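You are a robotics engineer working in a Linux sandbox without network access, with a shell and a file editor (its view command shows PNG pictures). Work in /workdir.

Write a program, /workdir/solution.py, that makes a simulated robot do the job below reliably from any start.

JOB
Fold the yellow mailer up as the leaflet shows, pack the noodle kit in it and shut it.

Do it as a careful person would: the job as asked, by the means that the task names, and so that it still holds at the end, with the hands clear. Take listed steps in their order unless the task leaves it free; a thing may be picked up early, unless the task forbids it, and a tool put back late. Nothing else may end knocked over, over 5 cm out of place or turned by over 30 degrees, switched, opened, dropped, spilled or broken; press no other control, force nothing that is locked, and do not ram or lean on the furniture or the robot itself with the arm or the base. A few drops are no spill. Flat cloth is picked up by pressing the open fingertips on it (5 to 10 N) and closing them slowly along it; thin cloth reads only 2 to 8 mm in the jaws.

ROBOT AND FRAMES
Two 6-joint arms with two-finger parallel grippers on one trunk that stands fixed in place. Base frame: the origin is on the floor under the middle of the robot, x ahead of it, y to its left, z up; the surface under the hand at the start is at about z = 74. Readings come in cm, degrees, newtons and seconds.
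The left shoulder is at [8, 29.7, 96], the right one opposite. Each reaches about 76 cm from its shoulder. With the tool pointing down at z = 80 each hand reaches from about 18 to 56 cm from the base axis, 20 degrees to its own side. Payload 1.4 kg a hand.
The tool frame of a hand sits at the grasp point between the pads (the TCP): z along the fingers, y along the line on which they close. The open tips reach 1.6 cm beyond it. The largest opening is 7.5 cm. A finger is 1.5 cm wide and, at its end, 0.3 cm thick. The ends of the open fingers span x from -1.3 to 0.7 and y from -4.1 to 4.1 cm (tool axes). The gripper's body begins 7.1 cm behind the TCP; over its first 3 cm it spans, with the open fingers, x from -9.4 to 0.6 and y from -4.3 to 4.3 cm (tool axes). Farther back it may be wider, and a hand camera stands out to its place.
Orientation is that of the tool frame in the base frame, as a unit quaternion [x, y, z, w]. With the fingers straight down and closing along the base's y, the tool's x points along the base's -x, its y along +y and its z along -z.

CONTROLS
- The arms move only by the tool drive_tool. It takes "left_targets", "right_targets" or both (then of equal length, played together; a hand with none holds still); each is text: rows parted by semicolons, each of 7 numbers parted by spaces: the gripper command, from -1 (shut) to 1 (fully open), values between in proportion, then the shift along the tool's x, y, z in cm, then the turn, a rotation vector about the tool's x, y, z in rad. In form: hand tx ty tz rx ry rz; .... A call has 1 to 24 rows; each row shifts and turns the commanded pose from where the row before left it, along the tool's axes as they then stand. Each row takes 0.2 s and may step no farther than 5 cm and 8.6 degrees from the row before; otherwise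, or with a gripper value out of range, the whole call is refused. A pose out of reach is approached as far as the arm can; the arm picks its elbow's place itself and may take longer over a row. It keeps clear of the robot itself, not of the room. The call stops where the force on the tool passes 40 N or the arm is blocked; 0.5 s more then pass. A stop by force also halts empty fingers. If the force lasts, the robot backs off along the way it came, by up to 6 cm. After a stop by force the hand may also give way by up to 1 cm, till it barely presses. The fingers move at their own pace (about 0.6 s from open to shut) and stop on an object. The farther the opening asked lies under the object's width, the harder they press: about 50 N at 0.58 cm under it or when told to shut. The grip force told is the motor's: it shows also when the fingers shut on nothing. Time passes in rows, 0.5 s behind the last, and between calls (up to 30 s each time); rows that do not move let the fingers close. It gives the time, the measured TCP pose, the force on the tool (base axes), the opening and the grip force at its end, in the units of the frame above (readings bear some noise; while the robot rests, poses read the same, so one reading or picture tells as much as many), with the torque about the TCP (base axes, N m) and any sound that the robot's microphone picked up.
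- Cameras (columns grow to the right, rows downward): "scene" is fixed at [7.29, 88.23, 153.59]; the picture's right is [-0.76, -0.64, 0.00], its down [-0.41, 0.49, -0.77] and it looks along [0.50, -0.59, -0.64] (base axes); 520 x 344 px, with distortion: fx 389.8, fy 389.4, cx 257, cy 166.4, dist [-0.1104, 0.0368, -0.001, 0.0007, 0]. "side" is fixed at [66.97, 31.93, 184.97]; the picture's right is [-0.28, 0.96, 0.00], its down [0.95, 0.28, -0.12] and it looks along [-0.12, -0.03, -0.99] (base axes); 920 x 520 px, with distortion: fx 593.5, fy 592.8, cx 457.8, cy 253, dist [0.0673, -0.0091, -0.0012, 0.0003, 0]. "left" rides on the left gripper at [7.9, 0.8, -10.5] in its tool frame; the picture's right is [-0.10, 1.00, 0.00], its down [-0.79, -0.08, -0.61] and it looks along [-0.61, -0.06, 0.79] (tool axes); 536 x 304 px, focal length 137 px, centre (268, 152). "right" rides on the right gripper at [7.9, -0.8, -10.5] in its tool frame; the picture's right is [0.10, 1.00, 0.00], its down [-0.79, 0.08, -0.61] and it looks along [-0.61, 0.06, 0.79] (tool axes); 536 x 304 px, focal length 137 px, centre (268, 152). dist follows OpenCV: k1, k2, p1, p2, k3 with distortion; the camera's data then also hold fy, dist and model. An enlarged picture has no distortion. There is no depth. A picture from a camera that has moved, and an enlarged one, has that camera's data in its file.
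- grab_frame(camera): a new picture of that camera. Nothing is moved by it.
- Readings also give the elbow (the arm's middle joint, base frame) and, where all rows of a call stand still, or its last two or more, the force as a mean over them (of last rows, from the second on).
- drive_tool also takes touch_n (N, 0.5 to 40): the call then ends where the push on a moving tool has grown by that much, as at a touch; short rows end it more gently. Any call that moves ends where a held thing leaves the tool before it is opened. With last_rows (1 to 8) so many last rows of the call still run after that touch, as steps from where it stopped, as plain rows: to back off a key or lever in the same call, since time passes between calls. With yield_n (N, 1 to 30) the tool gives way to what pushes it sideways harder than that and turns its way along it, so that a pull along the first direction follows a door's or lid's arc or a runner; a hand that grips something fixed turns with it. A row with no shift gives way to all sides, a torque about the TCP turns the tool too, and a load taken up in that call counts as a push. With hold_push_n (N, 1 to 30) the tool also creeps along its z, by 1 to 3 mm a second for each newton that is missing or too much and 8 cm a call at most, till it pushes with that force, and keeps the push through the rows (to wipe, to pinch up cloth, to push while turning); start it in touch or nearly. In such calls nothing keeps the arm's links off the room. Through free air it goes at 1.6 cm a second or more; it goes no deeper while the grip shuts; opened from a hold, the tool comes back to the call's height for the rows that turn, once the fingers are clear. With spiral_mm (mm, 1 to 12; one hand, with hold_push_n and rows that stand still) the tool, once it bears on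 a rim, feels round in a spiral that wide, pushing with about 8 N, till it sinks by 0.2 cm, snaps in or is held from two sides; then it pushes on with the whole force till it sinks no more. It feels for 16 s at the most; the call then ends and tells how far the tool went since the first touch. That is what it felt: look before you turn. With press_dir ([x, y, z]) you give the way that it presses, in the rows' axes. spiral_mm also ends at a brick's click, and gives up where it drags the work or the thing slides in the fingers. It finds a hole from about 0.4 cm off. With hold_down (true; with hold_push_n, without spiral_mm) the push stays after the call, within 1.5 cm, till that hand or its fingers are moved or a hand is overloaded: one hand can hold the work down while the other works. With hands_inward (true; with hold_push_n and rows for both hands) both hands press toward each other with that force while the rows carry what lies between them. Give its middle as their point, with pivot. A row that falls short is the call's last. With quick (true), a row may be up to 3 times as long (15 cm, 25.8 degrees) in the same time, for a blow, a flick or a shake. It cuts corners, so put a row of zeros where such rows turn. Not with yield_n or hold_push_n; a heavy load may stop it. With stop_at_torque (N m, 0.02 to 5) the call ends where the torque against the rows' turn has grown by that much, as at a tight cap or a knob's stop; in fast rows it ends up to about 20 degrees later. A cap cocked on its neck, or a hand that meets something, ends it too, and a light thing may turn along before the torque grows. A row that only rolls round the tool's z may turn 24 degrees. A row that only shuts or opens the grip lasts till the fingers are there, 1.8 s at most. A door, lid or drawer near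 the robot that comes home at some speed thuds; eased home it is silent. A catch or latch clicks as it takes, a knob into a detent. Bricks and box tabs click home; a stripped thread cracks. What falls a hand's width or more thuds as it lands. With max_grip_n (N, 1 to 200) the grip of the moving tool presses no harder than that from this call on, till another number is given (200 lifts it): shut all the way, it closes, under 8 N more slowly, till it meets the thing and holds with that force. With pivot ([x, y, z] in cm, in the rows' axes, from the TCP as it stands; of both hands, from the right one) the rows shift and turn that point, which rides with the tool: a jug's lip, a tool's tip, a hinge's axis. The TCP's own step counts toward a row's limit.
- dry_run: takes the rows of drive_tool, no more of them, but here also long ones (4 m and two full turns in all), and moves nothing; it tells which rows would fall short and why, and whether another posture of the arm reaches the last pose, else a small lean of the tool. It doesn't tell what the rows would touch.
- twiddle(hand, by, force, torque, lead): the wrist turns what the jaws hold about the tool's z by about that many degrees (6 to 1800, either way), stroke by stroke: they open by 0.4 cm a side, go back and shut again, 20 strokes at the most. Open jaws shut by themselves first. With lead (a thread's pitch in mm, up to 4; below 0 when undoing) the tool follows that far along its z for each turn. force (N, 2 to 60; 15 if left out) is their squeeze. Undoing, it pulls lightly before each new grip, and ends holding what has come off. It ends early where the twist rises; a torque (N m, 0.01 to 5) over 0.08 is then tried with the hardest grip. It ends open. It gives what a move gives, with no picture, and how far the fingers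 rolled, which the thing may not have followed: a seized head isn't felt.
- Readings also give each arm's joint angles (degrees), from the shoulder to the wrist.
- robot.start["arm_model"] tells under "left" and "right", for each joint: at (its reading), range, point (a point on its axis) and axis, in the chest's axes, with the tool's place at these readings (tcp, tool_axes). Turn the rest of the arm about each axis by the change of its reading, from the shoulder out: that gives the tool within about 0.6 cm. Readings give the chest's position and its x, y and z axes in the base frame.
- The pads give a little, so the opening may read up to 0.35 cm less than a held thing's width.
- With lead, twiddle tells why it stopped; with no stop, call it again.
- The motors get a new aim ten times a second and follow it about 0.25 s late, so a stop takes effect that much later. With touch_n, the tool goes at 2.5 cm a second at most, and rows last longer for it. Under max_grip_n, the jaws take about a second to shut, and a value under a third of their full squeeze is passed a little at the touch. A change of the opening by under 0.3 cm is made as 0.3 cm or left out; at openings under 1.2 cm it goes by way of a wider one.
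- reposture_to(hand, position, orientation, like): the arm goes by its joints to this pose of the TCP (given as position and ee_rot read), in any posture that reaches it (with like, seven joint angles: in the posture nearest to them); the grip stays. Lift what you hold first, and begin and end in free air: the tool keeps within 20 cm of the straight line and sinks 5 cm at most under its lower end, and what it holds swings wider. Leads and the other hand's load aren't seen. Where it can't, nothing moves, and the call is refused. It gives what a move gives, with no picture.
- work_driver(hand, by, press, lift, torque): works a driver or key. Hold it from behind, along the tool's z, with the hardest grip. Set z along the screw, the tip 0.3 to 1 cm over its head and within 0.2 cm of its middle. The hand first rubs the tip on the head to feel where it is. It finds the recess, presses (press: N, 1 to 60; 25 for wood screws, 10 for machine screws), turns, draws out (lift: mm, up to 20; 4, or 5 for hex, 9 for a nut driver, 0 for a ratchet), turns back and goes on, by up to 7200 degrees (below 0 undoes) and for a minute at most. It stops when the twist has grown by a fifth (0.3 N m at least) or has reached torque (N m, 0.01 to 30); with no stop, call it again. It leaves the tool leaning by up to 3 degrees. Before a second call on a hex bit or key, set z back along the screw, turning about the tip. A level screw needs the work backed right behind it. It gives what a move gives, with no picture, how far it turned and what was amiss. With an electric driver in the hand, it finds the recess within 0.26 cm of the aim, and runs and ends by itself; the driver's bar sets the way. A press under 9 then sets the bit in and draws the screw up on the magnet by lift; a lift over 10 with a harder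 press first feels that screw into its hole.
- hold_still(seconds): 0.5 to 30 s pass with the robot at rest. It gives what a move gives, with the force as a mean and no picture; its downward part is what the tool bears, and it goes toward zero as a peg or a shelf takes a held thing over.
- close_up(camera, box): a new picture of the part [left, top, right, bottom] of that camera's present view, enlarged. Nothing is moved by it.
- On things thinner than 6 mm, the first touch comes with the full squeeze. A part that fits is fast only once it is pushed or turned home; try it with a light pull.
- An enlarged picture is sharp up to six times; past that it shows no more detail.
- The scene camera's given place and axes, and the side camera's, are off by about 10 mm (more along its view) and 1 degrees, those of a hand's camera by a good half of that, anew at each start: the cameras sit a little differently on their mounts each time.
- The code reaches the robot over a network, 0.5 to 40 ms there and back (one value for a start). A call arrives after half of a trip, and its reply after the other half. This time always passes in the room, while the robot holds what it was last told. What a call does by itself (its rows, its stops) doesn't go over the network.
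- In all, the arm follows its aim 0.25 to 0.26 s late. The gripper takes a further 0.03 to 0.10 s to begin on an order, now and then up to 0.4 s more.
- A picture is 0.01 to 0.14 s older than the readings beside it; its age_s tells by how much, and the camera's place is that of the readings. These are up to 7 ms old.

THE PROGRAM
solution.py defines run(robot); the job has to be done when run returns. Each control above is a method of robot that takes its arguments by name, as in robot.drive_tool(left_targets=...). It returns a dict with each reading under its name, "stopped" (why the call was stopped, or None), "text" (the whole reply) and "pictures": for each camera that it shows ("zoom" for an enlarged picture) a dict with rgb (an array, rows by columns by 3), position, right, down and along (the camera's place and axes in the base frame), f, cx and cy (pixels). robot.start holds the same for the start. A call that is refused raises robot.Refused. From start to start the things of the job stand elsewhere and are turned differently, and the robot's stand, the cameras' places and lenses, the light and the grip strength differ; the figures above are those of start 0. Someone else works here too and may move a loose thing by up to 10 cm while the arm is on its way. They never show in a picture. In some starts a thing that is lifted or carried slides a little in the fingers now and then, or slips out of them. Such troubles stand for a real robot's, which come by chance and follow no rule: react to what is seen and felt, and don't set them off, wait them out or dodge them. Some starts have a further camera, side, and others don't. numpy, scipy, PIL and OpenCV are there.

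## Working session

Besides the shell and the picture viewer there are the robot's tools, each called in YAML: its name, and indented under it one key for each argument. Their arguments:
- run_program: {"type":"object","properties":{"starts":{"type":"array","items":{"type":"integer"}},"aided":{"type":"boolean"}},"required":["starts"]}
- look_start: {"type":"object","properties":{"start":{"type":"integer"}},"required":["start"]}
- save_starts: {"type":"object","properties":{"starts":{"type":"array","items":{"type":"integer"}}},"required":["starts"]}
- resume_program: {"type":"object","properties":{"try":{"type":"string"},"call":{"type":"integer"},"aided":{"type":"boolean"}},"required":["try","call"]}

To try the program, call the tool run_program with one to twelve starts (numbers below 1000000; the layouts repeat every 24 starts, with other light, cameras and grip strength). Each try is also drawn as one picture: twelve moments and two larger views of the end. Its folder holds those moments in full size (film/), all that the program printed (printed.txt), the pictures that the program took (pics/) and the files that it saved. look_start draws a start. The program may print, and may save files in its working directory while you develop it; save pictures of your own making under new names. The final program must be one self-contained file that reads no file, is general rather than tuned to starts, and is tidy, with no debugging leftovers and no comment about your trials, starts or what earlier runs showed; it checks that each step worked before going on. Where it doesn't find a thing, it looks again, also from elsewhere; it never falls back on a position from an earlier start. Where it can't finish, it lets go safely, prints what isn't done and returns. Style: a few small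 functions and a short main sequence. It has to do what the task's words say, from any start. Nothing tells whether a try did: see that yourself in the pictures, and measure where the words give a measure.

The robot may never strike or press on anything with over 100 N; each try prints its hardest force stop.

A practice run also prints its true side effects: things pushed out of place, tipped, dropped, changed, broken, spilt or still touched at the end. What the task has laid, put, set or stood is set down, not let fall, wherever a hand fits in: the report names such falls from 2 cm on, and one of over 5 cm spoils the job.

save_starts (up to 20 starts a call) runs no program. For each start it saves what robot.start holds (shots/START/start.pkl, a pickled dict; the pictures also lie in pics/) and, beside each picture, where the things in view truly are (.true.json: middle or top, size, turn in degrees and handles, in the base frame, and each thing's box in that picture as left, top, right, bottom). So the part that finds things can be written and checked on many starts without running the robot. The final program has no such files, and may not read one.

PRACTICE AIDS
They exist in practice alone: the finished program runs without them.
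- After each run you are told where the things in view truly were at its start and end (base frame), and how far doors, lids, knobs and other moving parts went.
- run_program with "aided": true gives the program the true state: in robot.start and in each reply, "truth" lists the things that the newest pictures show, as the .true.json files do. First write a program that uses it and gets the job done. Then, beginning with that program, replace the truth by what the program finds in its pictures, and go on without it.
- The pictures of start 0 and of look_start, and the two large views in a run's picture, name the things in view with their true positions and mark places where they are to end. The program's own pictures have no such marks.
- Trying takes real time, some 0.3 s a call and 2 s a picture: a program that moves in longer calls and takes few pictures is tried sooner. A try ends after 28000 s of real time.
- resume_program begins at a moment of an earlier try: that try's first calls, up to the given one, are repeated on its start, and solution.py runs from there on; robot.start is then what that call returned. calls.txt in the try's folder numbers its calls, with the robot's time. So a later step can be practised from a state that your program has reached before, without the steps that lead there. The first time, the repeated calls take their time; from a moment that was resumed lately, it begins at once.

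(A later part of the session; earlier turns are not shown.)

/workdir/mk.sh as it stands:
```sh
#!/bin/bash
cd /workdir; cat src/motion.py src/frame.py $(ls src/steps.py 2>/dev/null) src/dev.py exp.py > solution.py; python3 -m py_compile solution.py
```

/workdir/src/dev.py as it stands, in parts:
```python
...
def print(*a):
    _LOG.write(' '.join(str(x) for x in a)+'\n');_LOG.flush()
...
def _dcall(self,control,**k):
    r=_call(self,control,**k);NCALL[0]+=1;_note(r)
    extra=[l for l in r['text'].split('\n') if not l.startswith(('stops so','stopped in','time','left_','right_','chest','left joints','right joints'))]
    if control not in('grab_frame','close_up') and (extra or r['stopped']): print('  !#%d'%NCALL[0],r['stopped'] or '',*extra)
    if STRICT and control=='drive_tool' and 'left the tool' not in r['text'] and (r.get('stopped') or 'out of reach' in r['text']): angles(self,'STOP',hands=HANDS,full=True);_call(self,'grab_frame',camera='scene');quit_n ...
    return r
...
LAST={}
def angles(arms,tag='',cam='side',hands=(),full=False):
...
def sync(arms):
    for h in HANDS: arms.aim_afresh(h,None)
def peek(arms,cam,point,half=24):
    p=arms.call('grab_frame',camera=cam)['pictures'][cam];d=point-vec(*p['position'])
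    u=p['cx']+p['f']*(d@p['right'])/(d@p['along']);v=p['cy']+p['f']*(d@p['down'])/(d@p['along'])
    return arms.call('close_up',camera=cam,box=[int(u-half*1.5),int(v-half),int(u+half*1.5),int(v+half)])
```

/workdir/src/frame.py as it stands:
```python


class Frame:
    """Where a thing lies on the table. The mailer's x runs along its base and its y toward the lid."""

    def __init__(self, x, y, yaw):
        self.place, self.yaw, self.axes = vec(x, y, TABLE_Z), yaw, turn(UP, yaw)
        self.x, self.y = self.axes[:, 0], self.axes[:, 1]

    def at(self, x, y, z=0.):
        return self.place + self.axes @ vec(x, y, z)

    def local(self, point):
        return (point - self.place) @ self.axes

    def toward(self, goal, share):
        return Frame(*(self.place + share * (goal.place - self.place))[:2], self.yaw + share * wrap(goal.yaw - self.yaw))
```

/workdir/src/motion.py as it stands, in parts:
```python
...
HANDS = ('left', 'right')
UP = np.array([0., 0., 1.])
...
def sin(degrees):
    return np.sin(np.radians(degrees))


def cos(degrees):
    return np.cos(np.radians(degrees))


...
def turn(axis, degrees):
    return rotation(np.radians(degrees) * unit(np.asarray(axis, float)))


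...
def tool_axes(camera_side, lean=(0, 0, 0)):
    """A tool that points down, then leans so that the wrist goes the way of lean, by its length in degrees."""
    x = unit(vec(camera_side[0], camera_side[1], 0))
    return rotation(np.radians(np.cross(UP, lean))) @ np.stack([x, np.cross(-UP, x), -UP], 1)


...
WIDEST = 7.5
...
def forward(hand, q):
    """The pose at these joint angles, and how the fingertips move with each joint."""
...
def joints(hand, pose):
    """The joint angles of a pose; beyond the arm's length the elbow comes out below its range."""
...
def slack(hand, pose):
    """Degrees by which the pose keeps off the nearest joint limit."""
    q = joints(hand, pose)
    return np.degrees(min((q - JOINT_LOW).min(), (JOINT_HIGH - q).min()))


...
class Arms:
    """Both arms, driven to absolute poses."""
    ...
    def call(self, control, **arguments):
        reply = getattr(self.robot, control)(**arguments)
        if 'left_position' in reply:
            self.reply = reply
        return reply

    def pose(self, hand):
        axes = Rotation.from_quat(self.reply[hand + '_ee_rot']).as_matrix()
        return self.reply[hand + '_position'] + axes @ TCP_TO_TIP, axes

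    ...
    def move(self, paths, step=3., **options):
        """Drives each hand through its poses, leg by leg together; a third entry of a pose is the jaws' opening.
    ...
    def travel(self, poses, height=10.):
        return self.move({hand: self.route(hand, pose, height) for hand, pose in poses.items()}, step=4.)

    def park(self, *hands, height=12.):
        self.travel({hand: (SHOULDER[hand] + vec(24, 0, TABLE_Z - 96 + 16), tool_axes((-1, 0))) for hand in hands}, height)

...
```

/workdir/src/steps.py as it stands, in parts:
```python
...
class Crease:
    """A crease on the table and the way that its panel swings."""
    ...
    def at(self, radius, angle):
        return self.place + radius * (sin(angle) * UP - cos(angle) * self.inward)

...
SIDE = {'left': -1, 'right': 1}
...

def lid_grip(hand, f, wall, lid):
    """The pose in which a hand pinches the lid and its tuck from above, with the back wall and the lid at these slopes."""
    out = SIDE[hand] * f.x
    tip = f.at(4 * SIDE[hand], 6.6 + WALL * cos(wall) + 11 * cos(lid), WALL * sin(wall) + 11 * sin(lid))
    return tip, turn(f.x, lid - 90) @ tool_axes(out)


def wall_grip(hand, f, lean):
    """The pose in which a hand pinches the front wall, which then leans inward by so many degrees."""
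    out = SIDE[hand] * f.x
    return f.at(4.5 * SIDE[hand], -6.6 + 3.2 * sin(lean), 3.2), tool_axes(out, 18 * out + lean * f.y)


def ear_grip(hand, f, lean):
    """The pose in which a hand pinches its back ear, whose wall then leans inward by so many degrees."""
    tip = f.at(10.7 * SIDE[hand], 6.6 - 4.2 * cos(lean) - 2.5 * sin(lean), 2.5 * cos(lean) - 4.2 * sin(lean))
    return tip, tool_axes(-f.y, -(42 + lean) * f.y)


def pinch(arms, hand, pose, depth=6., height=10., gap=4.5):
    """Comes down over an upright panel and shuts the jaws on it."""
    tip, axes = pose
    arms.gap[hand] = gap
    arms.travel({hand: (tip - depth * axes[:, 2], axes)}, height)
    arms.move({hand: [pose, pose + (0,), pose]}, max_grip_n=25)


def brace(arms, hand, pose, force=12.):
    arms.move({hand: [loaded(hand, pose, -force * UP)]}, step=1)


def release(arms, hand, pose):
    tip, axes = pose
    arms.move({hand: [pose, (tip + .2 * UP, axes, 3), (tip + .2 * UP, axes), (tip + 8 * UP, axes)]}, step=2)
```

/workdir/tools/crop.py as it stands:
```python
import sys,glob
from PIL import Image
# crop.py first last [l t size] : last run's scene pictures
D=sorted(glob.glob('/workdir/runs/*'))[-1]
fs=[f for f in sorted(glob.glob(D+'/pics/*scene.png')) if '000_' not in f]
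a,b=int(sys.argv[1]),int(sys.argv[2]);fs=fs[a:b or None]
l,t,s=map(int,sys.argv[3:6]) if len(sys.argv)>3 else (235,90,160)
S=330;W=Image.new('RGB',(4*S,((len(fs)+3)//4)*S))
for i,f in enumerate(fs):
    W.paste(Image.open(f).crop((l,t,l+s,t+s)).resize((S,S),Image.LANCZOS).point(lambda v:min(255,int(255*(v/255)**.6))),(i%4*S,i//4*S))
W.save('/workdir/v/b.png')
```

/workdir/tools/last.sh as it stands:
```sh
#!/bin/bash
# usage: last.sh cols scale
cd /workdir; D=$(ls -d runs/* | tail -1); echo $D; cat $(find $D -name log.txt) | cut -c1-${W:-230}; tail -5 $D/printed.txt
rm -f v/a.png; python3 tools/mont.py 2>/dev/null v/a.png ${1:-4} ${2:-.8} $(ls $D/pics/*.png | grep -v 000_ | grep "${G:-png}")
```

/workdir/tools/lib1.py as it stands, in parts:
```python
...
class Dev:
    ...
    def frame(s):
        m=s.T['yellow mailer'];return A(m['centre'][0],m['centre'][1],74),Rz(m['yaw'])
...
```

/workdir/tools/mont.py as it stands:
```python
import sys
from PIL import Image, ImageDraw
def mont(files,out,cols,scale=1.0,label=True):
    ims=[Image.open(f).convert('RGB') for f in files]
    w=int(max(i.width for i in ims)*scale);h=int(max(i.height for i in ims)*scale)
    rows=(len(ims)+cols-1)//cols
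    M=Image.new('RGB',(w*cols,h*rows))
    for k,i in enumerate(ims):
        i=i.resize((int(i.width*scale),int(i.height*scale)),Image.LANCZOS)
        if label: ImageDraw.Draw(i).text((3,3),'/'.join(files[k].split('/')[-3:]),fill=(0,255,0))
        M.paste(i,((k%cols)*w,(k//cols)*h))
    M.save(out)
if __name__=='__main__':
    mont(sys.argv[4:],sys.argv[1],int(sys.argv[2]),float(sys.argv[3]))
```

View /workdir/v/a.png

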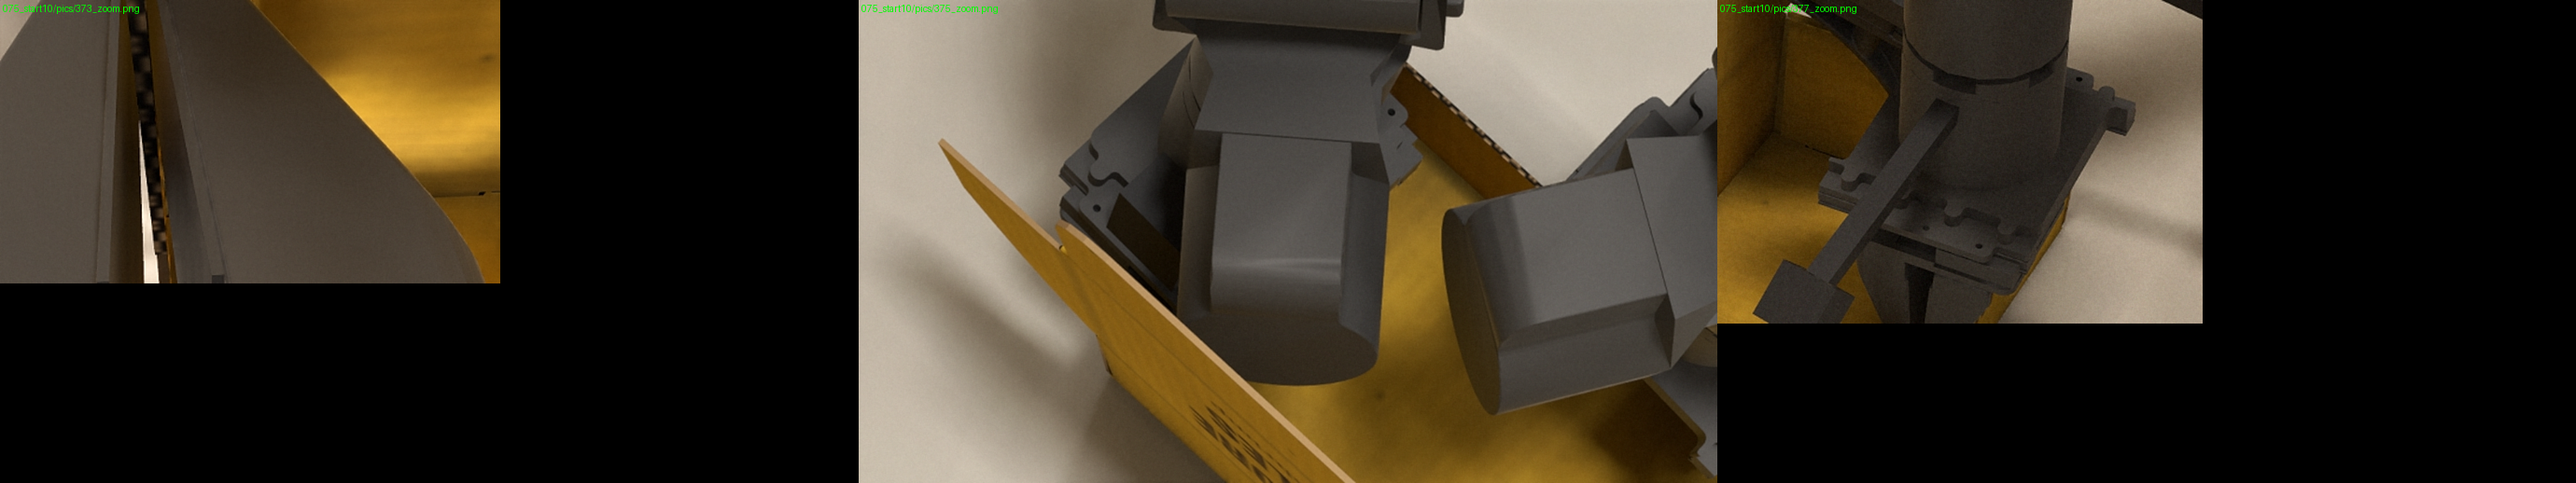

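```bash
cd /workdir; grep -l heard runs/*/log.txt runs/*/printed.txt; grep -h heard runs/*/log.txt | sort | uniq -c; cat runs/071*/log.txt | cut -c1-170; cat runs/068*/log.txt | cut -c1-170 | tail -8; cat runs/069*/log.txt | cut -c1-170 | tail -12
```

```text
runs/075_start10/log.txt
      1   !#16  heard: click, click
#1 start: M(41.3, -0.5, 74.1, -96.0, 0) BW=87 FW=90 LBE=90 LIW=96 LLW=4 LOW=90 LWT=83 RBE=91 RFE=88  | l tip(-9.8 -2.4 9.3) aim(-9.8 -2.4 9.3) F(1 0 -2) w2.54 | r tip(4.4
['stopped', 'text', 'time', 'left_position', 'left_ee_rot', 'left_ft_force', 'left_torque', 'left_gripper_width', 'left_grip_force', 'left_joint angles', 'left_elbow', 'r
#4 7: L=-4 LLW=-2  | l tip(-9.2 -0.9 7.1) aim(-9.1 -1.0 7.0) F(-1 -0 2)
#6 6.6:  | l tip(-9.1 -0.9 7.1) aim(-9.1 -1.0 6.6) F(-2 -1 4)
#8 6.3:  | l tip(-8.9 -0.9 7.1) aim(-9.1 -1.0 6.3) F(-3 -1 5)
#10 6:  | l tip(-8.9 -1.0 7.0) aim(-9.1 -1.0 6.0) F(-2 -1 6)
#12 5.7: LLW=1  | l tip(-8.9 -1.0 6.9) aim(-9.1 -1.0 5.7) F(-4 -0 7)
#14 5.4: L=-2  | l tip(-8.8 -1.0 6.9) aim(-9.1 -1.0 5.4) F(-4 -1 8)
#16 5:  | l tip(-8.7 -1.0 6.8) aim(-9.1 -1.0 5.0) F(-5 -1 11)
#18 4.5: LIW=88 LWT=92  | l tip(-8.6 -1.0 6.7) aim(-9.1 -1.0 4.5) F(-6 -2 12)
#20 4: LIW=84 LWT=96  | l tip(-8.6 -1.1 6.7) aim(-9.1 -1.0 4.0) F(-8 -1 15)
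time: 377.9
left_position: [41.03, 9.53, 81.25]
left_ee_rot: [0.004, 0.824, -0.565, 0.031]
left_ft_force: [-0.4, 7.8, 14.9]
left_torque: [0.06, 0.01, 0.04]
left_gripper_width: 0.0
left_grip_force: 14.9
left_joint angles: [7.1, 45.5, 0.0, 111.7, -1.7, 23.3, 22.9]
left_elbow: [26.7, 27.4, 114.49]
right_position: [33.8, -4.6, 78.29]
right_ee_rot: [-0.684, 0.717, 0.079, 0.111]
right_ft_force: [1.9, 0.3, 5.2]
right_torque: [-0.18, 0.13, -0.19]
right_gripper_width: 0.11
right_grip_force: 50.2
right_joint angles: [42.9, 31.4, 0.0, 111.2, 24.6, 80.8, -43.4]
right_elbow: [17.49, -19.29, 118.51]
left joints allow a turn about the tool's z of: [140.0, -100.0]
chest position: [-0.01, 0.02, 95.99]
chest axes: [[1.0, 0.0, 0.0002], [0.0, 1.0, -0.0001], [-0.0002, 0.0001, 1.0]]
#22 up: M(41.3, -0.6, 74.3, -96.0, 1) BW=87 FW=91 L=-2 LBE=90 LIW=84 LOW=90 LWT=95 RBE=91 RFE=88  | l tip(-9.0 -1.0 11.8) aim(-9.1 -1.0 12.0) F(-1 -0 -1)
  !#26 stopped in row 2 (left hand): the held thing left the tool; the commanded pose is now the measured one
  !#27 stopped in row 1 (left hand): the held thing left the tool; the commanded pose is now the measured one
#29 (-1, 2.2, 1.3, 2): M(41.2, -0.8, 74.1, -96.0, 0) LIW=105 LWT=74  | l tip(-9.5 -2.1 2.4) aim(-9.7 -2.1 2.2) F(0 1 -1) w1.33
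#31 (-0.9, 2.2, 0, 0): LIW=108 LWT=72  | l tip(-9.4 -2.0 2.3) aim(-10.3 -2.2 2.2) F(0 -2 2) w0.56
#33 (-0.9, 2.2, 0, 0):  | l tip(-9.4 -2.0 2.4) aim(-10.3 -2.2 2.2) F(1 -1 2) w0.56
#35 (0.3, 2.2, 2.5, 0): M(41.3, -0.4, 74.2, -95.0, 0) LIW=100  | l tip(-9.7 -1.8 2.3) aim(-10.0 -2.0 2.2) F(1 1 1) w2.48
#37 (0.3, 9, 2.5, 0): M(41.3, -0.2, 74.2, -95.0, 1) LBE=88 LIW=61 LOW=51 LWT=48  | l tip(-9.7 -2.1 8.7) aim(-9.8 -2.0 9.0) F(1 0 -1) w2.48
#38 end: M(41.3, -0.2, 74.2, -95.0, 1) BW=85 FW=90 LBE=88 LFE=90 LIW=61 LLW=4 LOW=51 LWT=48 RBE=91 RFE=88 
#1 start: M(41.3, -0.6, 74.1, -96.0, 0) BW=85 FW=90 LBE=90 LFE=90 LIW=108 LLW=4 LOW=90 LWT=72 RBE=91 RFE=88  | l tip(-9.4 -1.9 2.4) aim(-9.4 -1.9 2.4) F(1 -1 1) w0.56 | r
```

```bash
cd /workdir; python3 - <<'E'
s=open('src/dev.py').read()
s=s.replace("    if control not in('grab_frame','close_up') and","    if control in('grab_frame','close_up') and 'heard' in r['text']: print('  !heard in picture',r['text'])\n    if control not in('grab_frame','close_up') and")
open('src/dev.py','w').write(s)
E
cat > exp.py <<'E'
def main(robot):
    arms=Arms(robot);f=angles(arms,'start',hands=HANDS,full=True);hand='right'
    held=arms.pose('left');sync(arms);brace(arms,'left',(held[0]+.2*UP,held[1]))
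    A=lambda t:(LAST.update(RWT=0,RIW=0,LWT=0,LIW=0),angles(arms,t,hands=[hand],cam=hand))
    release(arms,hand,arms.pose(hand));A('released')
    arms.park('right')
    release(arms,'left',held);hand='left';f=angles(arms,'free',full=True)
    root = Crease(f.at(-10.1, -2,1.8), f.x);pose=(root.place,root.axes(0))
    pinch(arms,hand,pose,gap=2.5);A('pinched')
    tip,axes=arms.pose(hand)
    arms.move({hand:[(tip,axes)]*5},max_grip_n=7);A('7N')
    for d in (.3,.6,.9,1.2,1.5):
        arms.move({hand:[(tip-d*UP,axes)]});A('down %s'%d)
    release(arms,hand,arms.pose(hand));A('released')
    arms.park('left');f=angles(arms,'free',full=True)
    peek(arms,'side',f.at(10,0,0),30);peek(arms,'side',f.at(-10,0,0),30);peek(arms,'scene',f.at(10,0,0),20)
E
./mk.sh; tail -12 runs/075*/calls.txt
```

```text
316 431.3 s drive_tool
317 431.3 s grab_frame
318 432.8 s drive_tool
319 432.9 s grab_frame
320 433.8 s drive_tool
321 433.8 s grab_frame
322 433.9 s grab_frame
323 433.9 s close_up
324 433.9 s grab_frame
325 434.0 s close_up
326 434.0 s grab_frame
327 434.1 s close_up
```

resume_program:
  try: "runs/075_start10"
  call: 321
  aided: true

```text
start 10: the program ran to its end; ended at 461 s after 34 calls; force stops 0; side effects: none; picture: runs/076_start10/film.png
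truly, at the start (base frame, cm): yellow mailer middle [37.1, 2.7, 74.1], turned -106.0 degrees; noodle kit middle [67.0, -23.2, 75.9], turned 130.0 degrees; yellow mailer inside top [37.5, 2.6, 74.2], turned -106.0 degrees; yellow mailer right inner wall middle [31.6, -16.9, 74.1], turned to 0.0 degrees (shut 90.0, open 0.0); yellow mailer right wall top middle [32.5, -13.7, 74.1], turned to 0.0 degrees (shut 90.0, open 0.0); yellow mailer right back ear middle [42.7, -12.7, 74.1], turned to 0.0 degrees (shut 90.0, open 0.0); yellow mailer right outer wall middle [33.4, -10.5, 74.1], turned to 0.0 degrees (shut 90.0, open 0.0); yellow mailer left front ear middle [31.5, 18.1, 74.1], turned to -0.0 degrees (shut 90.0, open 0.0); yellow mailer front wall middle [27.8, 5.3, 74.1], turned to 0.0 degrees (shut 90.0, open 0.0); yellow mailer left outer wall middle [40.8, 15.9, 74.1], turned to 0.0 degrees (shut 90.0, open 0.0); yellow mailer left wall top middle [41.7, 19.1, 74.1], turned to 0.0 degrees (shut 90.0, open 0.0); yellow mailer right lid wing middle [52.6, -14.3, 74.1], turned to 0.0 degrees (shut 90.0, open 0.0); yellow mailer left inner wall middle [42.6, 22.3, 74.1], turned to 0.0 degrees (shut 90.0, open 0.0); yellow mailer right front ear middle [24.3, -7.5, 74.1], turned to -0.0 degrees (shut 90.0, open 0.0); yellow mailer left back ear middle [49.9, 12.9, 74.1], turned to 0.0 degrees (shut 90.0, open 0.0); yellow mailer back wall middle [46.4, 0.1, 74.1], turned to -0.0 degrees (shut 90.0, open 0.0)
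truly, at the end (base frame, cm): yellow mailer middle [42.4, 0.8, 74.1], turned -99.0 degrees; noodle kit middle [67.0, -23.2, 75.9], turned 130.0 degrees; yellow mailer inside top [42.8, 0.7, 74.2], turned -99.0 degrees; yellow mailer right lid wing middle [47.4, -12.2, 87.0], turned to 1.4 degrees (shut 90.0, open 0.0); yellow mailer right wall top middle [40.8, -9.4, 80.3], turned to 87.2 degrees (shut 90.0, open 0.0); yellow mailer left wall top middle [43.9, 11.1, 80.3], turned to 82.0 degrees (shut 90.0, open 0.0); yellow mailer right outer wall middle [40.8, -9.7, 77.2], turned to 89.6 degrees (shut 90.0, open 0.0); yellow mailer right inner wall middle [40.9, -9.2, 77.3], turned to 93.0 degrees (shut 90.0, open 0.0); yellow mailer left outer wall middle [44.0, 11.3, 77.2], turned to 89.6 degrees (shut 90.0, open 0.0); yellow mailer left inner wall middle [43.9, 10.8, 77.3], turned to 97.2 degrees (shut 90.0, open 0.0); yellow mailer left lid wing middle [51.0, 11.7, 87.0], turned to 4.1 degrees (shut 90.0, open 0.0); yellow mailer front wall middle [35.9, 1.8, 77.2], turned to 90.7 degrees (shut 90.0, open 0.0); yellow mailer lid middle [49.3, -0.2, 86.8], turned to -2.2 degrees (shut 90.0, open 0.0); yellow mailer tuck flap middle [49.7, -0.3, 96.1], turned to 0.5 degrees (shut 90.0, open 0.0); yellow mailer back wall middle [48.9, -0.2, 77.2], turned to 89.3 degrees (shut 90.0, open 0.0)
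truly, parts that move: yellow mailer right inner wall turns from 90 (shut) to 0 (open) degrees: 0 at the start, 0 to 109.3 on the way, 93 at the end; yellow mailer right wall top turns from 90 (shut) to 0 (open) degrees: 0 at the start, 0 to 87.3 on the way, 87.2 at the end; yellow mailer right back ear turns from 90 (shut) to 0 (open) degrees: 0 at the start, 0 to 89.6 on the way, 89.6 at the end; yellow mailer right outer wall turns from 90 (shut) to 0 (open) degrees: 0 at the start, 0 to 90.4 on the way, 89.6 at the end; yellow mailer left front ear turns from 90 (shut) to 0 (open) degrees: -0 at the start, -0 to -0 on the way, -0 at the end; yellow mailer front wall turns from 90 (shut) to 0 (open) degrees: 0 at the start, 0 to 90.9 on the way, 90.7 at the end; yellow mailer left outer wall turns from 90 (shut) to 0 (open) degrees: 0 at the start, 0 to 90.4 on the way, 89.6 at the end; yellow mailer left wall top turns from 90 (shut) to 0 (open) degrees: 0 at the start, 0 to 83.3 on the way, 82 at the end
```

```bash
cd /workdir; G=zoom tools/last.sh 3 .7
```

```text
runs/076_start10
#1 start: M(41.9, 0.3, 74.1, -96.0, 0) BW=88 FW=91 LBE=90 LIW=96 LLW=4 LOW=90 LWT=83 RIW=93 ROW=90 RWT=87  | l tip(-4.3 -7.3 2.9) aim(-4.3 -7.3 2.9) F(-1 1 15) w0.14 | r tip(9.4 -2.1 1.0) aim(9.4 -2.1 1.0) F(1 -0 9) w0.82
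#6 released: L=-2 LIW=96 LWT=83 RIW=93 RWT=87  | r tip(9.4 -2.0 8.9) aim(9.4 -2.1 9.1) F(-0 0 0) w2.97
#9 free: M(41.9, 0.3, 74.1, -96.0, 0) BW=89 FW=91 L=-2 LIW=96 LLW=4 LOW=90 LWT=83 RIW=93 ROW=90 RWT=87 
#12 pinched: M(42.4, 0.8, 74.1, -99.0, 0) LIW=98 LWT=83 RIW=93 RWT=87  | l tip(-9.3 -3.0 1.7) aim(-9.4 -2.9 1.8) F(-1 -1 1) w0.60
#14 7N: LIW=98 LWT=83 RIW=93 RWT=87  | l tip(-9.4 -3.0 1.7) aim(-9.3 -3.0 1.7) F(1 1 3) w0.65
#16 down 0.3: LIW=98 LWT=83 RBE=90 RIW=93 RWT=87  | l tip(-9.3 -3.0 1.6) aim(-9.3 -3.0 1.4) F(-1 -2 7) w0.65
#18 down 0.6: LIW=98 LWT=83 RIW=93 RWT=87  | l tip(-9.3 -3.1 1.6) aim(-9.3 -3.0 1.1) F(-1 -2 9) w0.65
#20 down 0.9: LIW=98 LWT=83 RIW=93 RWT=87  | l tip(-9.3 -3.1 1.3) aim(-9.3 -3.0 0.8) F(-1 -1 11) w0.67
#22 down 1.2: LIW=98 LWT=83 RIW=93 RWT=87  | l tip(-9.3 -3.1 1.0) aim(-9.3 -3.0 0.5) F(-1 -1 11) w0.67
#24 down 1.5: LIW=98 LWT=83 RIW=93 RWT=87  | l tip(-9.3 -3.0 0.7) aim(-9.3 -3.0 0.2) F(-1 -0 11) w0.67
#26 released: LIW=97 LWT=82 RIW=93 RWT=87  | l tip(-9.4 -3.0 8.5) aim(-9.3 -3.0 8.7) F(0 0 -1) w2.96
#28 free: M(42.4, 0.8, 74.1, -99.0, 0) BW=89 FW=91 L=-2 LIW=97 LLW=4 LOW=90 LWT=82 RIW=93 ROW=90 RWT=87 
```

View /workdir/v/a.png

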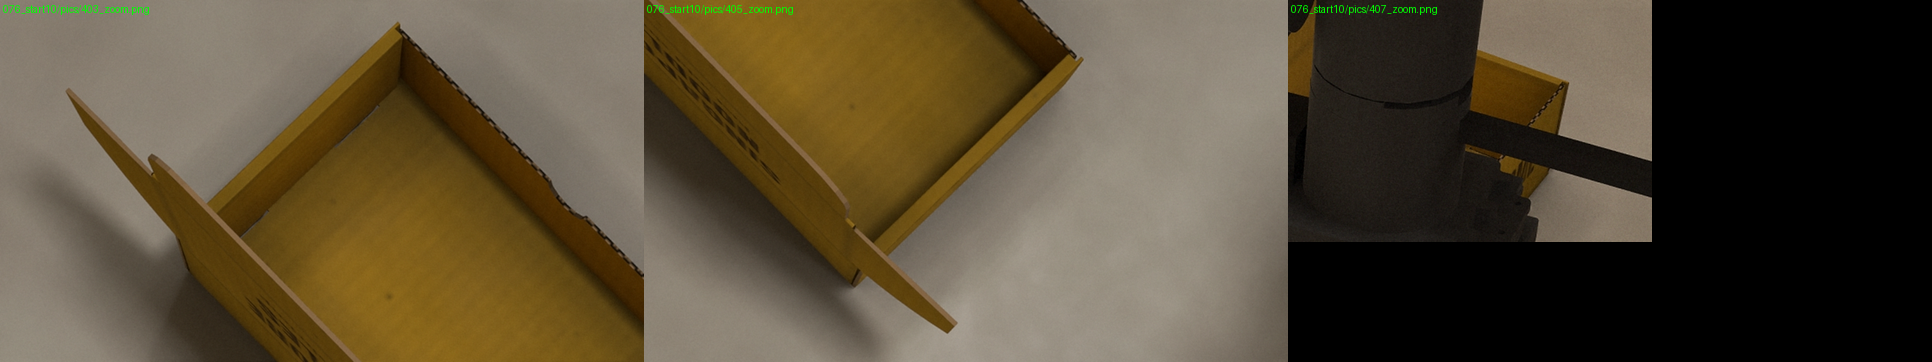

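```bash
cd /workdir; python3 - <<'E'
s=open('src/steps.py').read()
a=s.index('def lid_grip');b=s.index('def wall_grip')
s=s[:a]+s[b:]
a=s.index('def ear_grip');b=s.index('def pinch')
s=s[:a]+s[b:]
s+='''

def swung(pose, point, axis, degrees):
    spin = turn(axis, degrees)
    return point + spin @ (pose[0] - point), spin @ pose[1]


def with_lid(f, pose, lid, sink=0.):
    """Where a pose on the upright lid comes to when the lid is shut by so many degrees."""
    return swung((pose[0] - sink * UP, pose[1]), f.at(0, 6.6, 6.3), f.x, lid)


def tuck_grip(f, tuck, lid, sink=0.):
    upright = f.at(3, 6.6, 21.3), tool_axes(-f.x, 30 * f.x)
    return with_lid(f, swung(upright, f.at(0, 6.6, 19.25), f.x, tuck), lid, sink)


def wing_grip(hand, f, wing, lid, sink=0.):
    side = SIDE[hand]
    flat = f.at(13.2 * side, 6.6, 14.8), tool_axes(-side * f.x, 25 * side * f.x)
    return with_lid(f, swung(flat, f.at(9.76 * side, 6.6), -side * UP, wing), lid, sink)


def backed(pose, depth):
    return pose[0] - depth * pose[1][:, 2], pose[1]


def fold_tuck(arms, f):
    pinch(arms, 'right', tuck_grip(f, 10, 0), 5, 27, 6)
    angles(arms, 'tuck pinched', hands=['right'])  #dev
    arms.move({'right': [tuck_grip(f, tuck, -tuck / 8, .8) for tuck in range(20, 131, 10)]})
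    arms.call('hold_still', seconds=10)
    angles(arms, 'tuck over', hands=['right'])  #dev
    end = tuck_grip(f, 75, 15)
    arms.move({'right': [tuck_grip(f, 100, 0, .5), tuck_grip(f, 75, 25, .5), end + (0,), end + (4,), backed(end, 7)]})
    angles(arms, 'tuck free', hands=['right'])  #dev


def fold_wings(arms, f):
    both = lambda *row: {hand: wing_grip(hand, f, *row) for hand in HANDS}
    arms.gap.update(left=6, right=6)
    arms.travel({hand: backed(pose, 6) for hand, pose in both(0, 3).items()}, 20)
    arms.move({hand: [pose, pose + (0,), pose] for hand, pose in both(0, 3).items()}, max_grip_n=25)
    angles(arms, 'wings pinched', hands=HANDS)  #dev
    arms.move({hand: [wing_grip(hand, f, wing, 3, .3) for wing in range(12, 97, 12)] for hand in HANDS})
    angles(arms, 'wings in', hands=HANDS)  #dev
    for lid in (18, 28, 38, 48):
        arms.move({hand: [pose] for hand, pose in both(96, lid, .5).items()}, step=1)
        angles(arms, 'lid %d' % lid, hands=HANDS)  #dev
    arms.move({hand: [pose + (1.5,), pose, backed(pose, 7)] for hand, pose in both(92, lid).items()})
    angles(arms, 'wings free', hands=HANDS)  #dev
'''
open('src/steps.py','w').write(s)
E
cat > exp.py <<'E'
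def main(robot):
    arms=Arms(robot);f=angles(arms,'start',hands=HANDS,full=True);sync(arms)
    fold_tuck(arms,f);arms.call('grab_frame',camera='scene')
    f=angles(arms,'x')
    fold_wings(arms,f);arms.call('grab_frame',camera='scene')
    arms.park(*HANDS);angles(arms,'end',full=True);arms.call('grab_frame',camera='scene')
E
./mk.sh; tail -8 runs/076*/calls.txt; python3 - <<'E'
exec(open('/workdir/src/motion.py').read()+open('/workdir/src/frame.py').read()+open('/workdir/src/steps.py').read())
f=Frame(42.4,.8,-99)
for r in [(10,0),(50,-6),(90,-11),(130,-16),(75,25),(75,15)]:
    p=tuck_grip(f,*r);print(r,np.degrees(joints('right',p)).round(),round(slack('right',p)),round(slack('right',backed(p,6))))
for h in HANDS:
  for r in [(0,3),(50,3),(96,3),(96,48)]:
    p=wing_grip(h,f,*r);print(h,r,np.degrees(joints(h,p)).round(),round(slack(h,p)),round(slack(h,backed(p,7))))
E
```

```text
348 460.8 s drive_tool
349 460.8 s grab_frame
350 460.9 s grab_frame
351 460.9 s close_up
352 461.0 s grab_frame
353 461.0 s close_up
354 461.1 s grab_frame
355 461.1 s close_up
(10, 0) [ 21.  24.  91.  41. -21. 122.] -4 -1
(50, -6) [ 27.  11. 123.  -6.  -3. 115.] 3 4
(90, -11) [ 30.  26. 142. -68.   9.  97.] 20 17
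(130, -16) [  28.   61.  129. -120.    4.   76.] -32 -48
(75, 25) [  41.   49.  151. -120.   20.   82.] -32 -51
(75, 15) [ 38.  34. 152. -96.  17.  90.] -8 -21
left (0, 3) [ -7.  45.  67.  66.  25. -88.] 22 6
left (50, 3) [ -15.   16.  116.   24.   13. -149.] -31 -28
left (96, 3) [-35.  16. 117.  23. -14. 151.] -33 -30
left (96, 48) [-46.  52. 153. -93. -38. 162.] -44 -37
right (0, 3) [  8.  25. 100.  44. -23. 109.] 9 14
right (50, 3) [ 25.   6. 128.  18.  -1. 174.] -56 -55
right (96, 3) [  43.   19.  111.   34.   23. -125.] -7 -2
right (96, 48) [  61.   45.  140.  -49.   65. -133.] -15 16
```

```bash
cd /workdir; cat > t.py <<'E'
exec(open('/workdir/src/motion.py').read()+open('/workdir/src/frame.py').read()+open('/workdir/src/steps.py').read())
import itertools
def tg(f,tuck,lid,X,lean,cam):
    up=f.at(X,6.6,21.3),tool_axes(cam*f.x,lean*f.x)
    return with_lid(f,swung(up,f.at(0,6.6,19.25),f.x,tuck),lid)
def wg(hand,f,wing,beta):
    side=SIDE[hand]
    return swung((f.at(13.2*side,6.6,14.8),tool_axes(side*f.x,beta*side*f.x)),f.at(9.76*side,6.6),-side*UP,wing)
fs=[Frame(x,0,y) for x in (40,43) for y in (-85,-95)]
for X,lean,cam in itertools.product((0,4),(0,15,30,45),(1,-1)):
    print(X,lean,cam,[round(min(slack('right',backed(tg(f,t,l,X,lean,cam),b)) for f in fs)) for t,l,b in [(15,0,5),(25,0,5),(60,-10,0),(100,-20,0),(110,-20,0),(120,-25,0),(55,15,0),(55,15,6)]])
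for beta in (40,50,60):
    print(beta,[round(min(slack(h,backed(wg(h,f,w,beta),b)) for f in fs for h in HANDS)) for w,b in [(0,6),(0,0),(50,0),(100,0),(50,6)]])
E
python3 t.py
```

```text
0 0 1 [-11, -8, 48, 30, 15, 4, 28, 23]
0 0 -1 [-13, -16, -9, 15, 5, -6, -4, -17]
0 15 1 [7, 31, 53, 30, 8, -1, 40, 32]
0 15 -1 [-6, -7, 1, 20, 2, -7, 8, 3]
0 30 1 [27, 46, 48, 23, 4, -4, 31, 20]
0 30 -1 [-1, 0, 6, 19, 1, -6, 14, 12]
0 45 1 [40, 50, 46, 18, 2, -5, 27, 15]
0 45 -1 [2, 3, 9, 18, 4, -2, 16, 14]
4 0 1 [-10, 14, 50, 33, 10, 0, 30, 24]
4 0 -1 [-9, -11, -5, 17, 1, -11, 0, -13]
4 15 1 [13, 35, 50, 26, 4, -5, 33, 24]
4 15 -1 [-1, -2, 4, 20, -3, -12, 10, 6]
4 30 1 [27, 45, 46, 20, 0, -9, 25, 14]
4 30 -1 [5, 5, 9, 16, -3, -10, 16, 9]
4 45 1 [36, 44, 43, 15, -3, -10, 21, 9]
4 45 -1 [9, 9, 12, 16, 1, -5, 18, 10]
40 [6, 21, 53, 57, 52]
50 [6, 23, 41, 48, 38]
60 [2, 22, 30, 39, 24]
```

```bash
cd /workdir; python3 - <<'E'
s=open('src/steps.py').read()
a=s.index('def tuck_grip')
s=s[:a]+'''def with_wing(hand, f, pose, wing):
    return swung(pose, f.at(9.76 * SIDE[hand], 6.6), -SIDE[hand] * UP, wing)


def backed(pose, depth):
    return pose[0] - depth * pose[1][:, 2], pose[1]


def lifted(pose, height):
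    return pose[0] + height * UP, pose[1]


def crease_wings(arms, f):
    """Both hands pinch a wing and twist it forward."""
    def grip(hand, wing):
        out = SIDE[hand] * f.x
        return with_wing(hand, f, (f.at(13 * SIDE[hand], 6.3, 14.8), tool_axes(out, 48 * out)), wing)
    arms.gap.update(left=6, right=6)
    arms.travel({hand: lifted(backed(grip(hand, 0), 2), 3) for hand in HANDS}, 20)
    arms.move({hand: [grip(hand, 0), grip(hand, 0) + (0,), grip(hand, 0)] for hand in HANDS}, max_grip_n=25)
    angles(arms, 'wings pinched', hands=HANDS)  #dev
    arms.move({hand: [lifted(grip(hand, wing), -.3) for wing in range(10, 101, 10)] for hand in HANDS})
    arms.call('hold_still', seconds=3)
    angles(arms, 'wings in', hands=HANDS)  #dev
    arms.move({hand: [grip(hand, 85), grip(hand, 70), grip(hand, 55), grip(hand, 55) + (4,), backed(grip(hand, 55), 6)] for hand in HANDS})
    angles(arms, 'wings free', hands=HANDS)  #dev


def crease_tuck(arms, f):
    def grip(tuck, lid, sink=0.):
        return with_lid(f, swung((f.at(1, 6.6, 21.3), tool_axes(f.x, 28 * f.x)), f.at(0, 6.6, 19.25), f.x, tuck), lid, sink)
    pinch(arms, 'right', grip(12, 0), 5, 27, 6)
    angles(arms, 'tuck pinched', hands=['right'])  #dev
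    arms.move({'right': [grip(tuck, -tuck / 4.4, .8) for tuck in range(20, 111, 10)]})
    arms.call('hold_still', seconds=10)
    angles(arms, 'tuck over', hands=['right'])  #dev
    arms.move({'right': [grip(80, -5, .5), grip(60, 15, .5), grip(60, 5), grip(60, 5) + (4,), backed(grip(60, 5), 6)]})
    angles(arms, 'tuck free', hands=['right'])  #dev


def enter_wings(arms, f):
    """Both hands press the wings in and lower the lid by them, till they are caught between the sides."""
    def push(hand, radius, wing, lid, sink):
        tip, _ = with_lid(f, with_wing(hand, f, (f.at((9.76 + radius) * SIDE[hand], 6.6, 15.3), np.eye(3)), wing), lid, sink)
        return tip, tool_axes(-f.y, 52 * SIDE[hand] * f.x - 12 * f.y)
    arms.gap.update(left=0, right=0)
    arms.travel({hand: push(hand, 9, 20, 0, 0) for hand in HANDS}, 16)
    for row in [(3.5, 20, 0, 0), (3.3, 50, 0, 0), (3.3, 80, 3, .3), (3.3, 105, 8, .6), (3.3, 105, 20, .6), (3.3, 105, 35, .6), (3.3, 105, 52, .6)]:
        arms.move({hand: [push(hand, *row)] for hand in HANDS}, step=1)
        angles(arms, str(row), hands=HANDS)  #dev
    arms.move({hand: [backed(arms.aim[hand], 7)] for hand in HANDS}, step=1.5)
    angles(arms, 'wings caught', hands=HANDS)  #dev


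# The jaws straddle the lid's front crease by rows of (lid's angle at the rear fingertip, lean toward the robot, opening).
SHUTTING = [(25, -8, 7.5), (40, -8, 7.5), (53, -6, 7.5), (55, 10, 4.8), (60, 27, 3.6), (66, 33, 3.6), (72, 39, 3.6), (77, 20, 6), (84, 8, 7.5), (93, 0, 7.5)]


def shut_lid(arms, f):
    def fork(lid, lean, gap):
        rear = f.at(1, 6.6 - 9.65 * sin(lid), 6.4 + 9.65 * cos(lid))
        axes = turn(f.x, lean) @ tool_axes(f.x, 12 * f.x)
        return rear - gap / 2 * (cos(lean) * f.y + sin(lean) * UP), axes, gap
    arms.gap['right'] = WIDEST
    arms.travel({'right': lifted(fork(*SHUTTING[0]), 4)}, 22)
    for row in SHUTTING:
        arms.move({'right': [fork(*row)]}, step=1, max_grip_n=15)
        angles(arms, str(row), hands=['right'])  #dev
    arms.call('hold_still', seconds=5)
    arms.move({'right': [lifted(arms.aim['right'], 8)]}, step=1.5)
'''
open('src/steps.py','w').write(s)
E
cat > exp.py <<'E'
def main(robot):
    arms=Arms(robot);f=angles(arms,'start',hands=HANDS,full=True);sync(arms)
    S=lambda:(arms.call('grab_frame',camera='scene'),angles(arms,'x',full=True))[1]
    crease_wings(arms,f);arms.park('left',height=22);f=S()
    crease_tuck(arms,f);f=S()
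    enter_wings(arms,f);arms.park('left');f=S()
    shut_lid(arms,f)
    arms.park(*HANDS);S();arms.call('hold_still',seconds=20);S()
E
./mk.sh
```

```text
(no output)
```

resume_program:
  try: "runs/076_start10"
  call: 349
  aided: true

```text
start 10: the program ran to its end; ended at 538 s after 47 calls; force stops 0; side effects: kit flap is still touched; picture: runs/077_start10/film.png
truly, at the start (base frame, cm): yellow mailer middle [37.1, 2.7, 74.1], turned -106.0 degrees; noodle kit middle [67.0, -23.2, 75.9], turned 130.0 degrees; yellow mailer inside top [37.5, 2.6, 74.2], turned -106.0 degrees; yellow mailer right inner wall middle [31.6, -16.9, 74.1], turned to 0.0 degrees (shut 90.0, open 0.0); yellow mailer right wall top middle [32.5, -13.7, 74.1], turned to 0.0 degrees (shut 90.0, open 0.0); yellow mailer right back ear middle [42.7, -12.7, 74.1], turned to 0.0 degrees (shut 90.0, open 0.0); yellow mailer right outer wall middle [33.4, -10.5, 74.1], turned to 0.0 degrees (shut 90.0, open 0.0); yellow mailer left front ear middle [31.5, 18.1, 74.1], turned to -0.0 degrees (shut 90.0, open 0.0); yellow mailer front wall middle [27.8, 5.3, 74.1], turned to 0.0 degrees (shut 90.0, open 0.0); yellow mailer left outer wall middle [40.8, 15.9, 74.1], turned to 0.0 degrees (shut 90.0, open 0.0); yellow mailer left wall top middle [41.7, 19.1, 74.1], turned to 0.0 degrees (shut 90.0, open 0.0); yellow mailer right lid wing middle [52.6, -14.3, 74.1], turned to 0.0 degrees (shut 90.0, open 0.0); yellow mailer left inner wall middle [42.6, 22.3, 74.1], turned to 0.0 degrees (shut 90.0, open 0.0); yellow mailer right front ear middle [24.3, -7.5, 74.1], turned to -0.0 degrees (shut 90.0, open 0.0); yellow mailer left back ear middle [49.9,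 12.9, 74.1], turned to 0.0 degrees (shut 90.0, open 0.0); yellow mailer back wall middle [46.4, 0.1, 74.1], turned to -0.0 degrees (shut 90.0, open 0.0)
truly, at the end (base frame, cm): yellow mailer middle [41.1, 5.5, 74.1], turned -50.0 degrees; noodle kit middle [67.0, -23.2, 75.9], turned 130.0 degrees; yellow mailer inside top [41.4, 5.7, 74.2], turned -50.0 degrees; yellow mailer right lid wing middle [52.1, -0.2, 87.0], turned to 45.0 degrees (shut 90.0, open 0.0); yellow mailer tuck flap middle [44.1, 8.0, 94.6], turned to 60.1 degrees (shut 90.0, open 0.0); yellow mailer lid middle [46.1, 9.6, 86.8], turned to 1.1 degrees (shut 90.0, open 0.0); yellow mailer right wall top middle [47.7, -2.5, 80.3], turned to 86.9 degrees (shut 90.0, open 0.0); yellow mailer left lid wing middle [37.4, 16.9, 87.0], turned to 54.7 degrees (shut 90.0, open 0.0); yellow mailer right inner wall middle [47.6, -2.3, 77.3], turned to 92.7 degrees (shut 90.0, open 0.0); yellow mailer right outer wall middle [47.9, -2.6, 77.2], turned to 89.6 degrees (shut 90.0, open 0.0); yellow mailer right back ear middle [50.5, -0.1, 77.0], turned to 89.6 degrees (shut 90.0, open 0.0); yellow mailer back wall middle [46.1, 9.7, 77.2], turned to 90.0 degrees (shut 90.0, open 0.0); yellow mailer front wall middle [36.0, 1.3, 77.2], turned to 90.5 degrees (shut 90.0, open 0.0); yellow mailer left wall top middle [34.4, 13.4, 80.3], turned to 82.1 degrees (shut 90.0, open 0.0); yellow mailer left outer wall middle [34.3, 13.6, 77.2], turned to 89.6 degrees (shut 90.0, open 0.0); yellow mailer left inner wall middle [34.6, 13.2, 77.3], turned to 97.2 degrees (shut 90.0, open 0.0)
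truly, parts that move: yellow mailer right inner wall turns from 90 (shut) to 0 (open) degrees: 0 at the start, 0 to 93.1 on the way, 92.7 at the end; yellow mailer right wall top turns from 90 (shut) to 0 (open) degrees: 0 at the start, 0 to 87.3 on the way, 86.9 at the end; yellow mailer right back ear turns from 90 (shut) to 0 (open) degrees: 0 at the start, 0 to 90 on the way, 89.6 at the end; yellow mailer right outer wall turns from 90 (shut) to 0 (open) degrees: 0 at the start, 0 to 90.4 on the way, 89.6 at the end; yellow mailer left front ear turns from 90 (shut) to 0 (open) degrees: -0 at the start, -0 to -0 on the way, -0 at the end; yellow mailer front wall turns from 90 (shut) to 0 (open) degrees: 0 at the start, 0 to 90.9 on the way, 90.5 at the end; yellow mailer left outer wall turns from 90 (shut) to 0 (open) degrees: 0 at the start, 0 to 90.4 on the way, 89.6 at the end; yellow mailer left wall top turns from 90 (shut) to 0 (open) degrees: 0 at the start, 0 to 83.3 on the way, 82.1 at the end
```

```bash
cd /workdir; G=scene tools/last.sh 3 .7; python3 tools/crop.py 0 0 220 70 180
```

```text
runs/077_start10
#1 start: M(42.4, 0.8, 74.1, -99.0, 0) FW=91 L=-2 LBE=90 LIW=97 LLW=4 LOW=90 LWT=82 RBE=90 RIW=93 ROW=90 RWT=87  | l tip(-27.0 -16.8 15.9) aim(-27.0 -16.8 15.9) F(1 1 -0) w2.96 | r tip(32.3 -7.3 16.0) aim(32.3 -7.3 16.0) F(-0 -0 -
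  !slack left 4 0 [-7. 50. 45. 88. 48. 94.]
#6 wings pinched: M(41.4, 0.8, 74.1, -98.0, 0) BW=90 LLW=-2 RLW=3  | l tip(-13.1 7.3 14.8) aim(-13.0 7.5 14.8) F(0 -2 0) w0.14 | r tip(13.3 7.2 14.6) aim(13.0 7.1 14.8) F(0 1 1) w0.14
#9 wings in: M(42.5, 0.4, 75.3, -99.0, 11) L=12 LLW=99 RLW=100  | l tip(-8.4 4.0 15.2) aim(-9.3 3.3 14.5) F(-1 -1 2) w0.16 | r tip(8.0 3.1 14.5) aim(8.5 3.3 14.5) F(1 -0 0) w0.14
#11 wings free: M(42.5, 0.4, 74.1, -98.0, 0) L=1 LLW=55 RLW=56  | l tip(-14.3 0.3 19.0) aim(-14.3 0.2 18.8) F(1 1 0) w3.95 | r tip(13.3 -0.3 18.8) aim(13.5 -0.3 18.8) F(-1 1 -0) w4.04
#14 x: M(42.5, 0.4, 74.1, -98.0, 0) BW=89 FW=91 LIW=97 LLW=55 LOW=90 LWT=82 RBE=90 RIW=93 RLW=56 ROW=90 RWT=87 
#17 tuck pinched: M(43.1, 0.5, 74.1, -100.0, 0) L=4 TF=5  | r tip(1.0 5.5 21.4) aim(1.0 5.6 21.3) F(0 -0 0) w0.14
#20 tuck over: M(43.4, 0.8, 77.2, -98.0, 29) L=16 TF=99  | r tip(1.8 9.1 19.9) aim(1.5 8.9 17.5) F(1 1 5) w0.14
#22 tuck free: M(42.4, 0.9, 74.1, -98.0, 0) L=2 TF=58  | r tip(4.4 -1.0 22.3) aim(4.3 -1.0 22.3) F(-0 0 0) w3.95
#24 x: M(42.4, 0.9, 74.1, -98.0, 0) BW=90 FW=91 L=2 LIW=97 LLW=54 LOW=90 LWT=82 RBE=90 RIW=93 RLW=56 ROW=90 RWT=87 TF=58 
#27 (3.5, 20, 0, 0): M(43.5, 0.4, 74.1, -90.0, 0) L=-2 RLW=50  | l tip(-12.7 6.0 15.4) aim(-12.7 6.1 15.3) F(-1 -1 -0) | r tip(13.1 2.1 15.4) aim(13.2 2.4 15.3) F(-0 -2 1)
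#29 (3.3, 50, 0, 0): RLW=52  | l tip(-11.7 4.5 15.2) aim(-11.6 4.6 15.3) F(-1 2 -1) | r tip(11.8 1.0 15.3) aim(11.9 1.3 15.3) F(0 2 0)
#31 (3.3, 80, 3, 0.3): M(42.3, -0.5, 74.1, -81.0, 0) RLW=54  | l tip(-10.4 6.0 14.8) aim(-10.4 6.1 14.8) F(-0 2 -1) | r tip(9.3 -0.2 14.7) aim(9.4 0.1 14.8) F(-1 2 -1)
#33 (3.3, 105, 8, 0.6): M(42.1, -1.8, 74.1, -77.0, 0) L=0  | l tip(-10.1 6.3 14.0) aim(-10.1 6.2 14.2) F(1 3 -0) | r tip(6.6 -0.4 14.2) aim(6.6 -0.2 14.2) F(0 1 -1)
#35 (3.3, 105, 20, 0.6): M(42.0, -2.1, 74.1, -76.0, 0)  | l tip(-10.8 5.1 13.1) aim(-10.8 5.1 13.1) F(0 0 -1) | r tip(5.7 -1.6 13.1) aim(5.7 -1.5 13.1) F(1 2 -1)
#37 (3.3, 105, 35, 0.6): M(41.9, -2.3, 74.1, -75.0, 0)  | l tip(-11.5 3.9 11.4) aim(-11.5 4.0 11.4) F(1 1 1) | r tip(4.9 -3.1 11.4) aim(4.9 -2.9 11.4) F(1 1 -0)
#39 (3.3, 105, 52, 0.6): M(42.2, -2.2, 74.1, -72.0, 0) L=3 LLW=56 RLW=56  | l tip(-11.7 3.3 9.3) aim(-11.8 3.3 9.0) F(1 -1 1) | r tip(4.0 -4.7 9.1) aim(4.2 -4.5 9.0) F(-0 -1 1)
#41 wings caught:  | l tip(-17.2 4.6 12.8) aim(-17.2 4.5 13.1) F(0 1 -1) | r tip(8.5 -8.1 13.2) aim(8.6 -8.1 13.1) F(1 1 0)
#44 x: M(42.2, -2.2, 74.1, -72.0, 0) BW=90 FW=91 L=3 LIW=97 LLW=55 LOW=90 LWT=82 RBE=90 RIW=93 RLW=56 ROW=90 RWT=87 TF=58 
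  !slack right 5 -11 [ 36.  54.  30.  99. -14. -71.]
  !#45  right hand out of reach, approached as far as the arm can: row 24 (row 24: joint 4 at its end (1 is at the shoulder); short by 1.0 cm and 3.0 degrees)
#46 STOP: M(41.1, 5.4, 74.1, -50.0, 0) BW=90 FW=90 L=1 LBE=90 LIW=97 LLW=55 LOW=90 LWT=82 RBE=90 RIW=93 RLW=45 ROW=90 RWT=87 TF=59  | l tip(-25.9 7.2 16.0) aim(-26.0 7.3 16.0) F(0 0 -0) | r tip(7.6 2.1 19.1) aim(11.5 -14.8 13.1) F
TROUBLE stop
```

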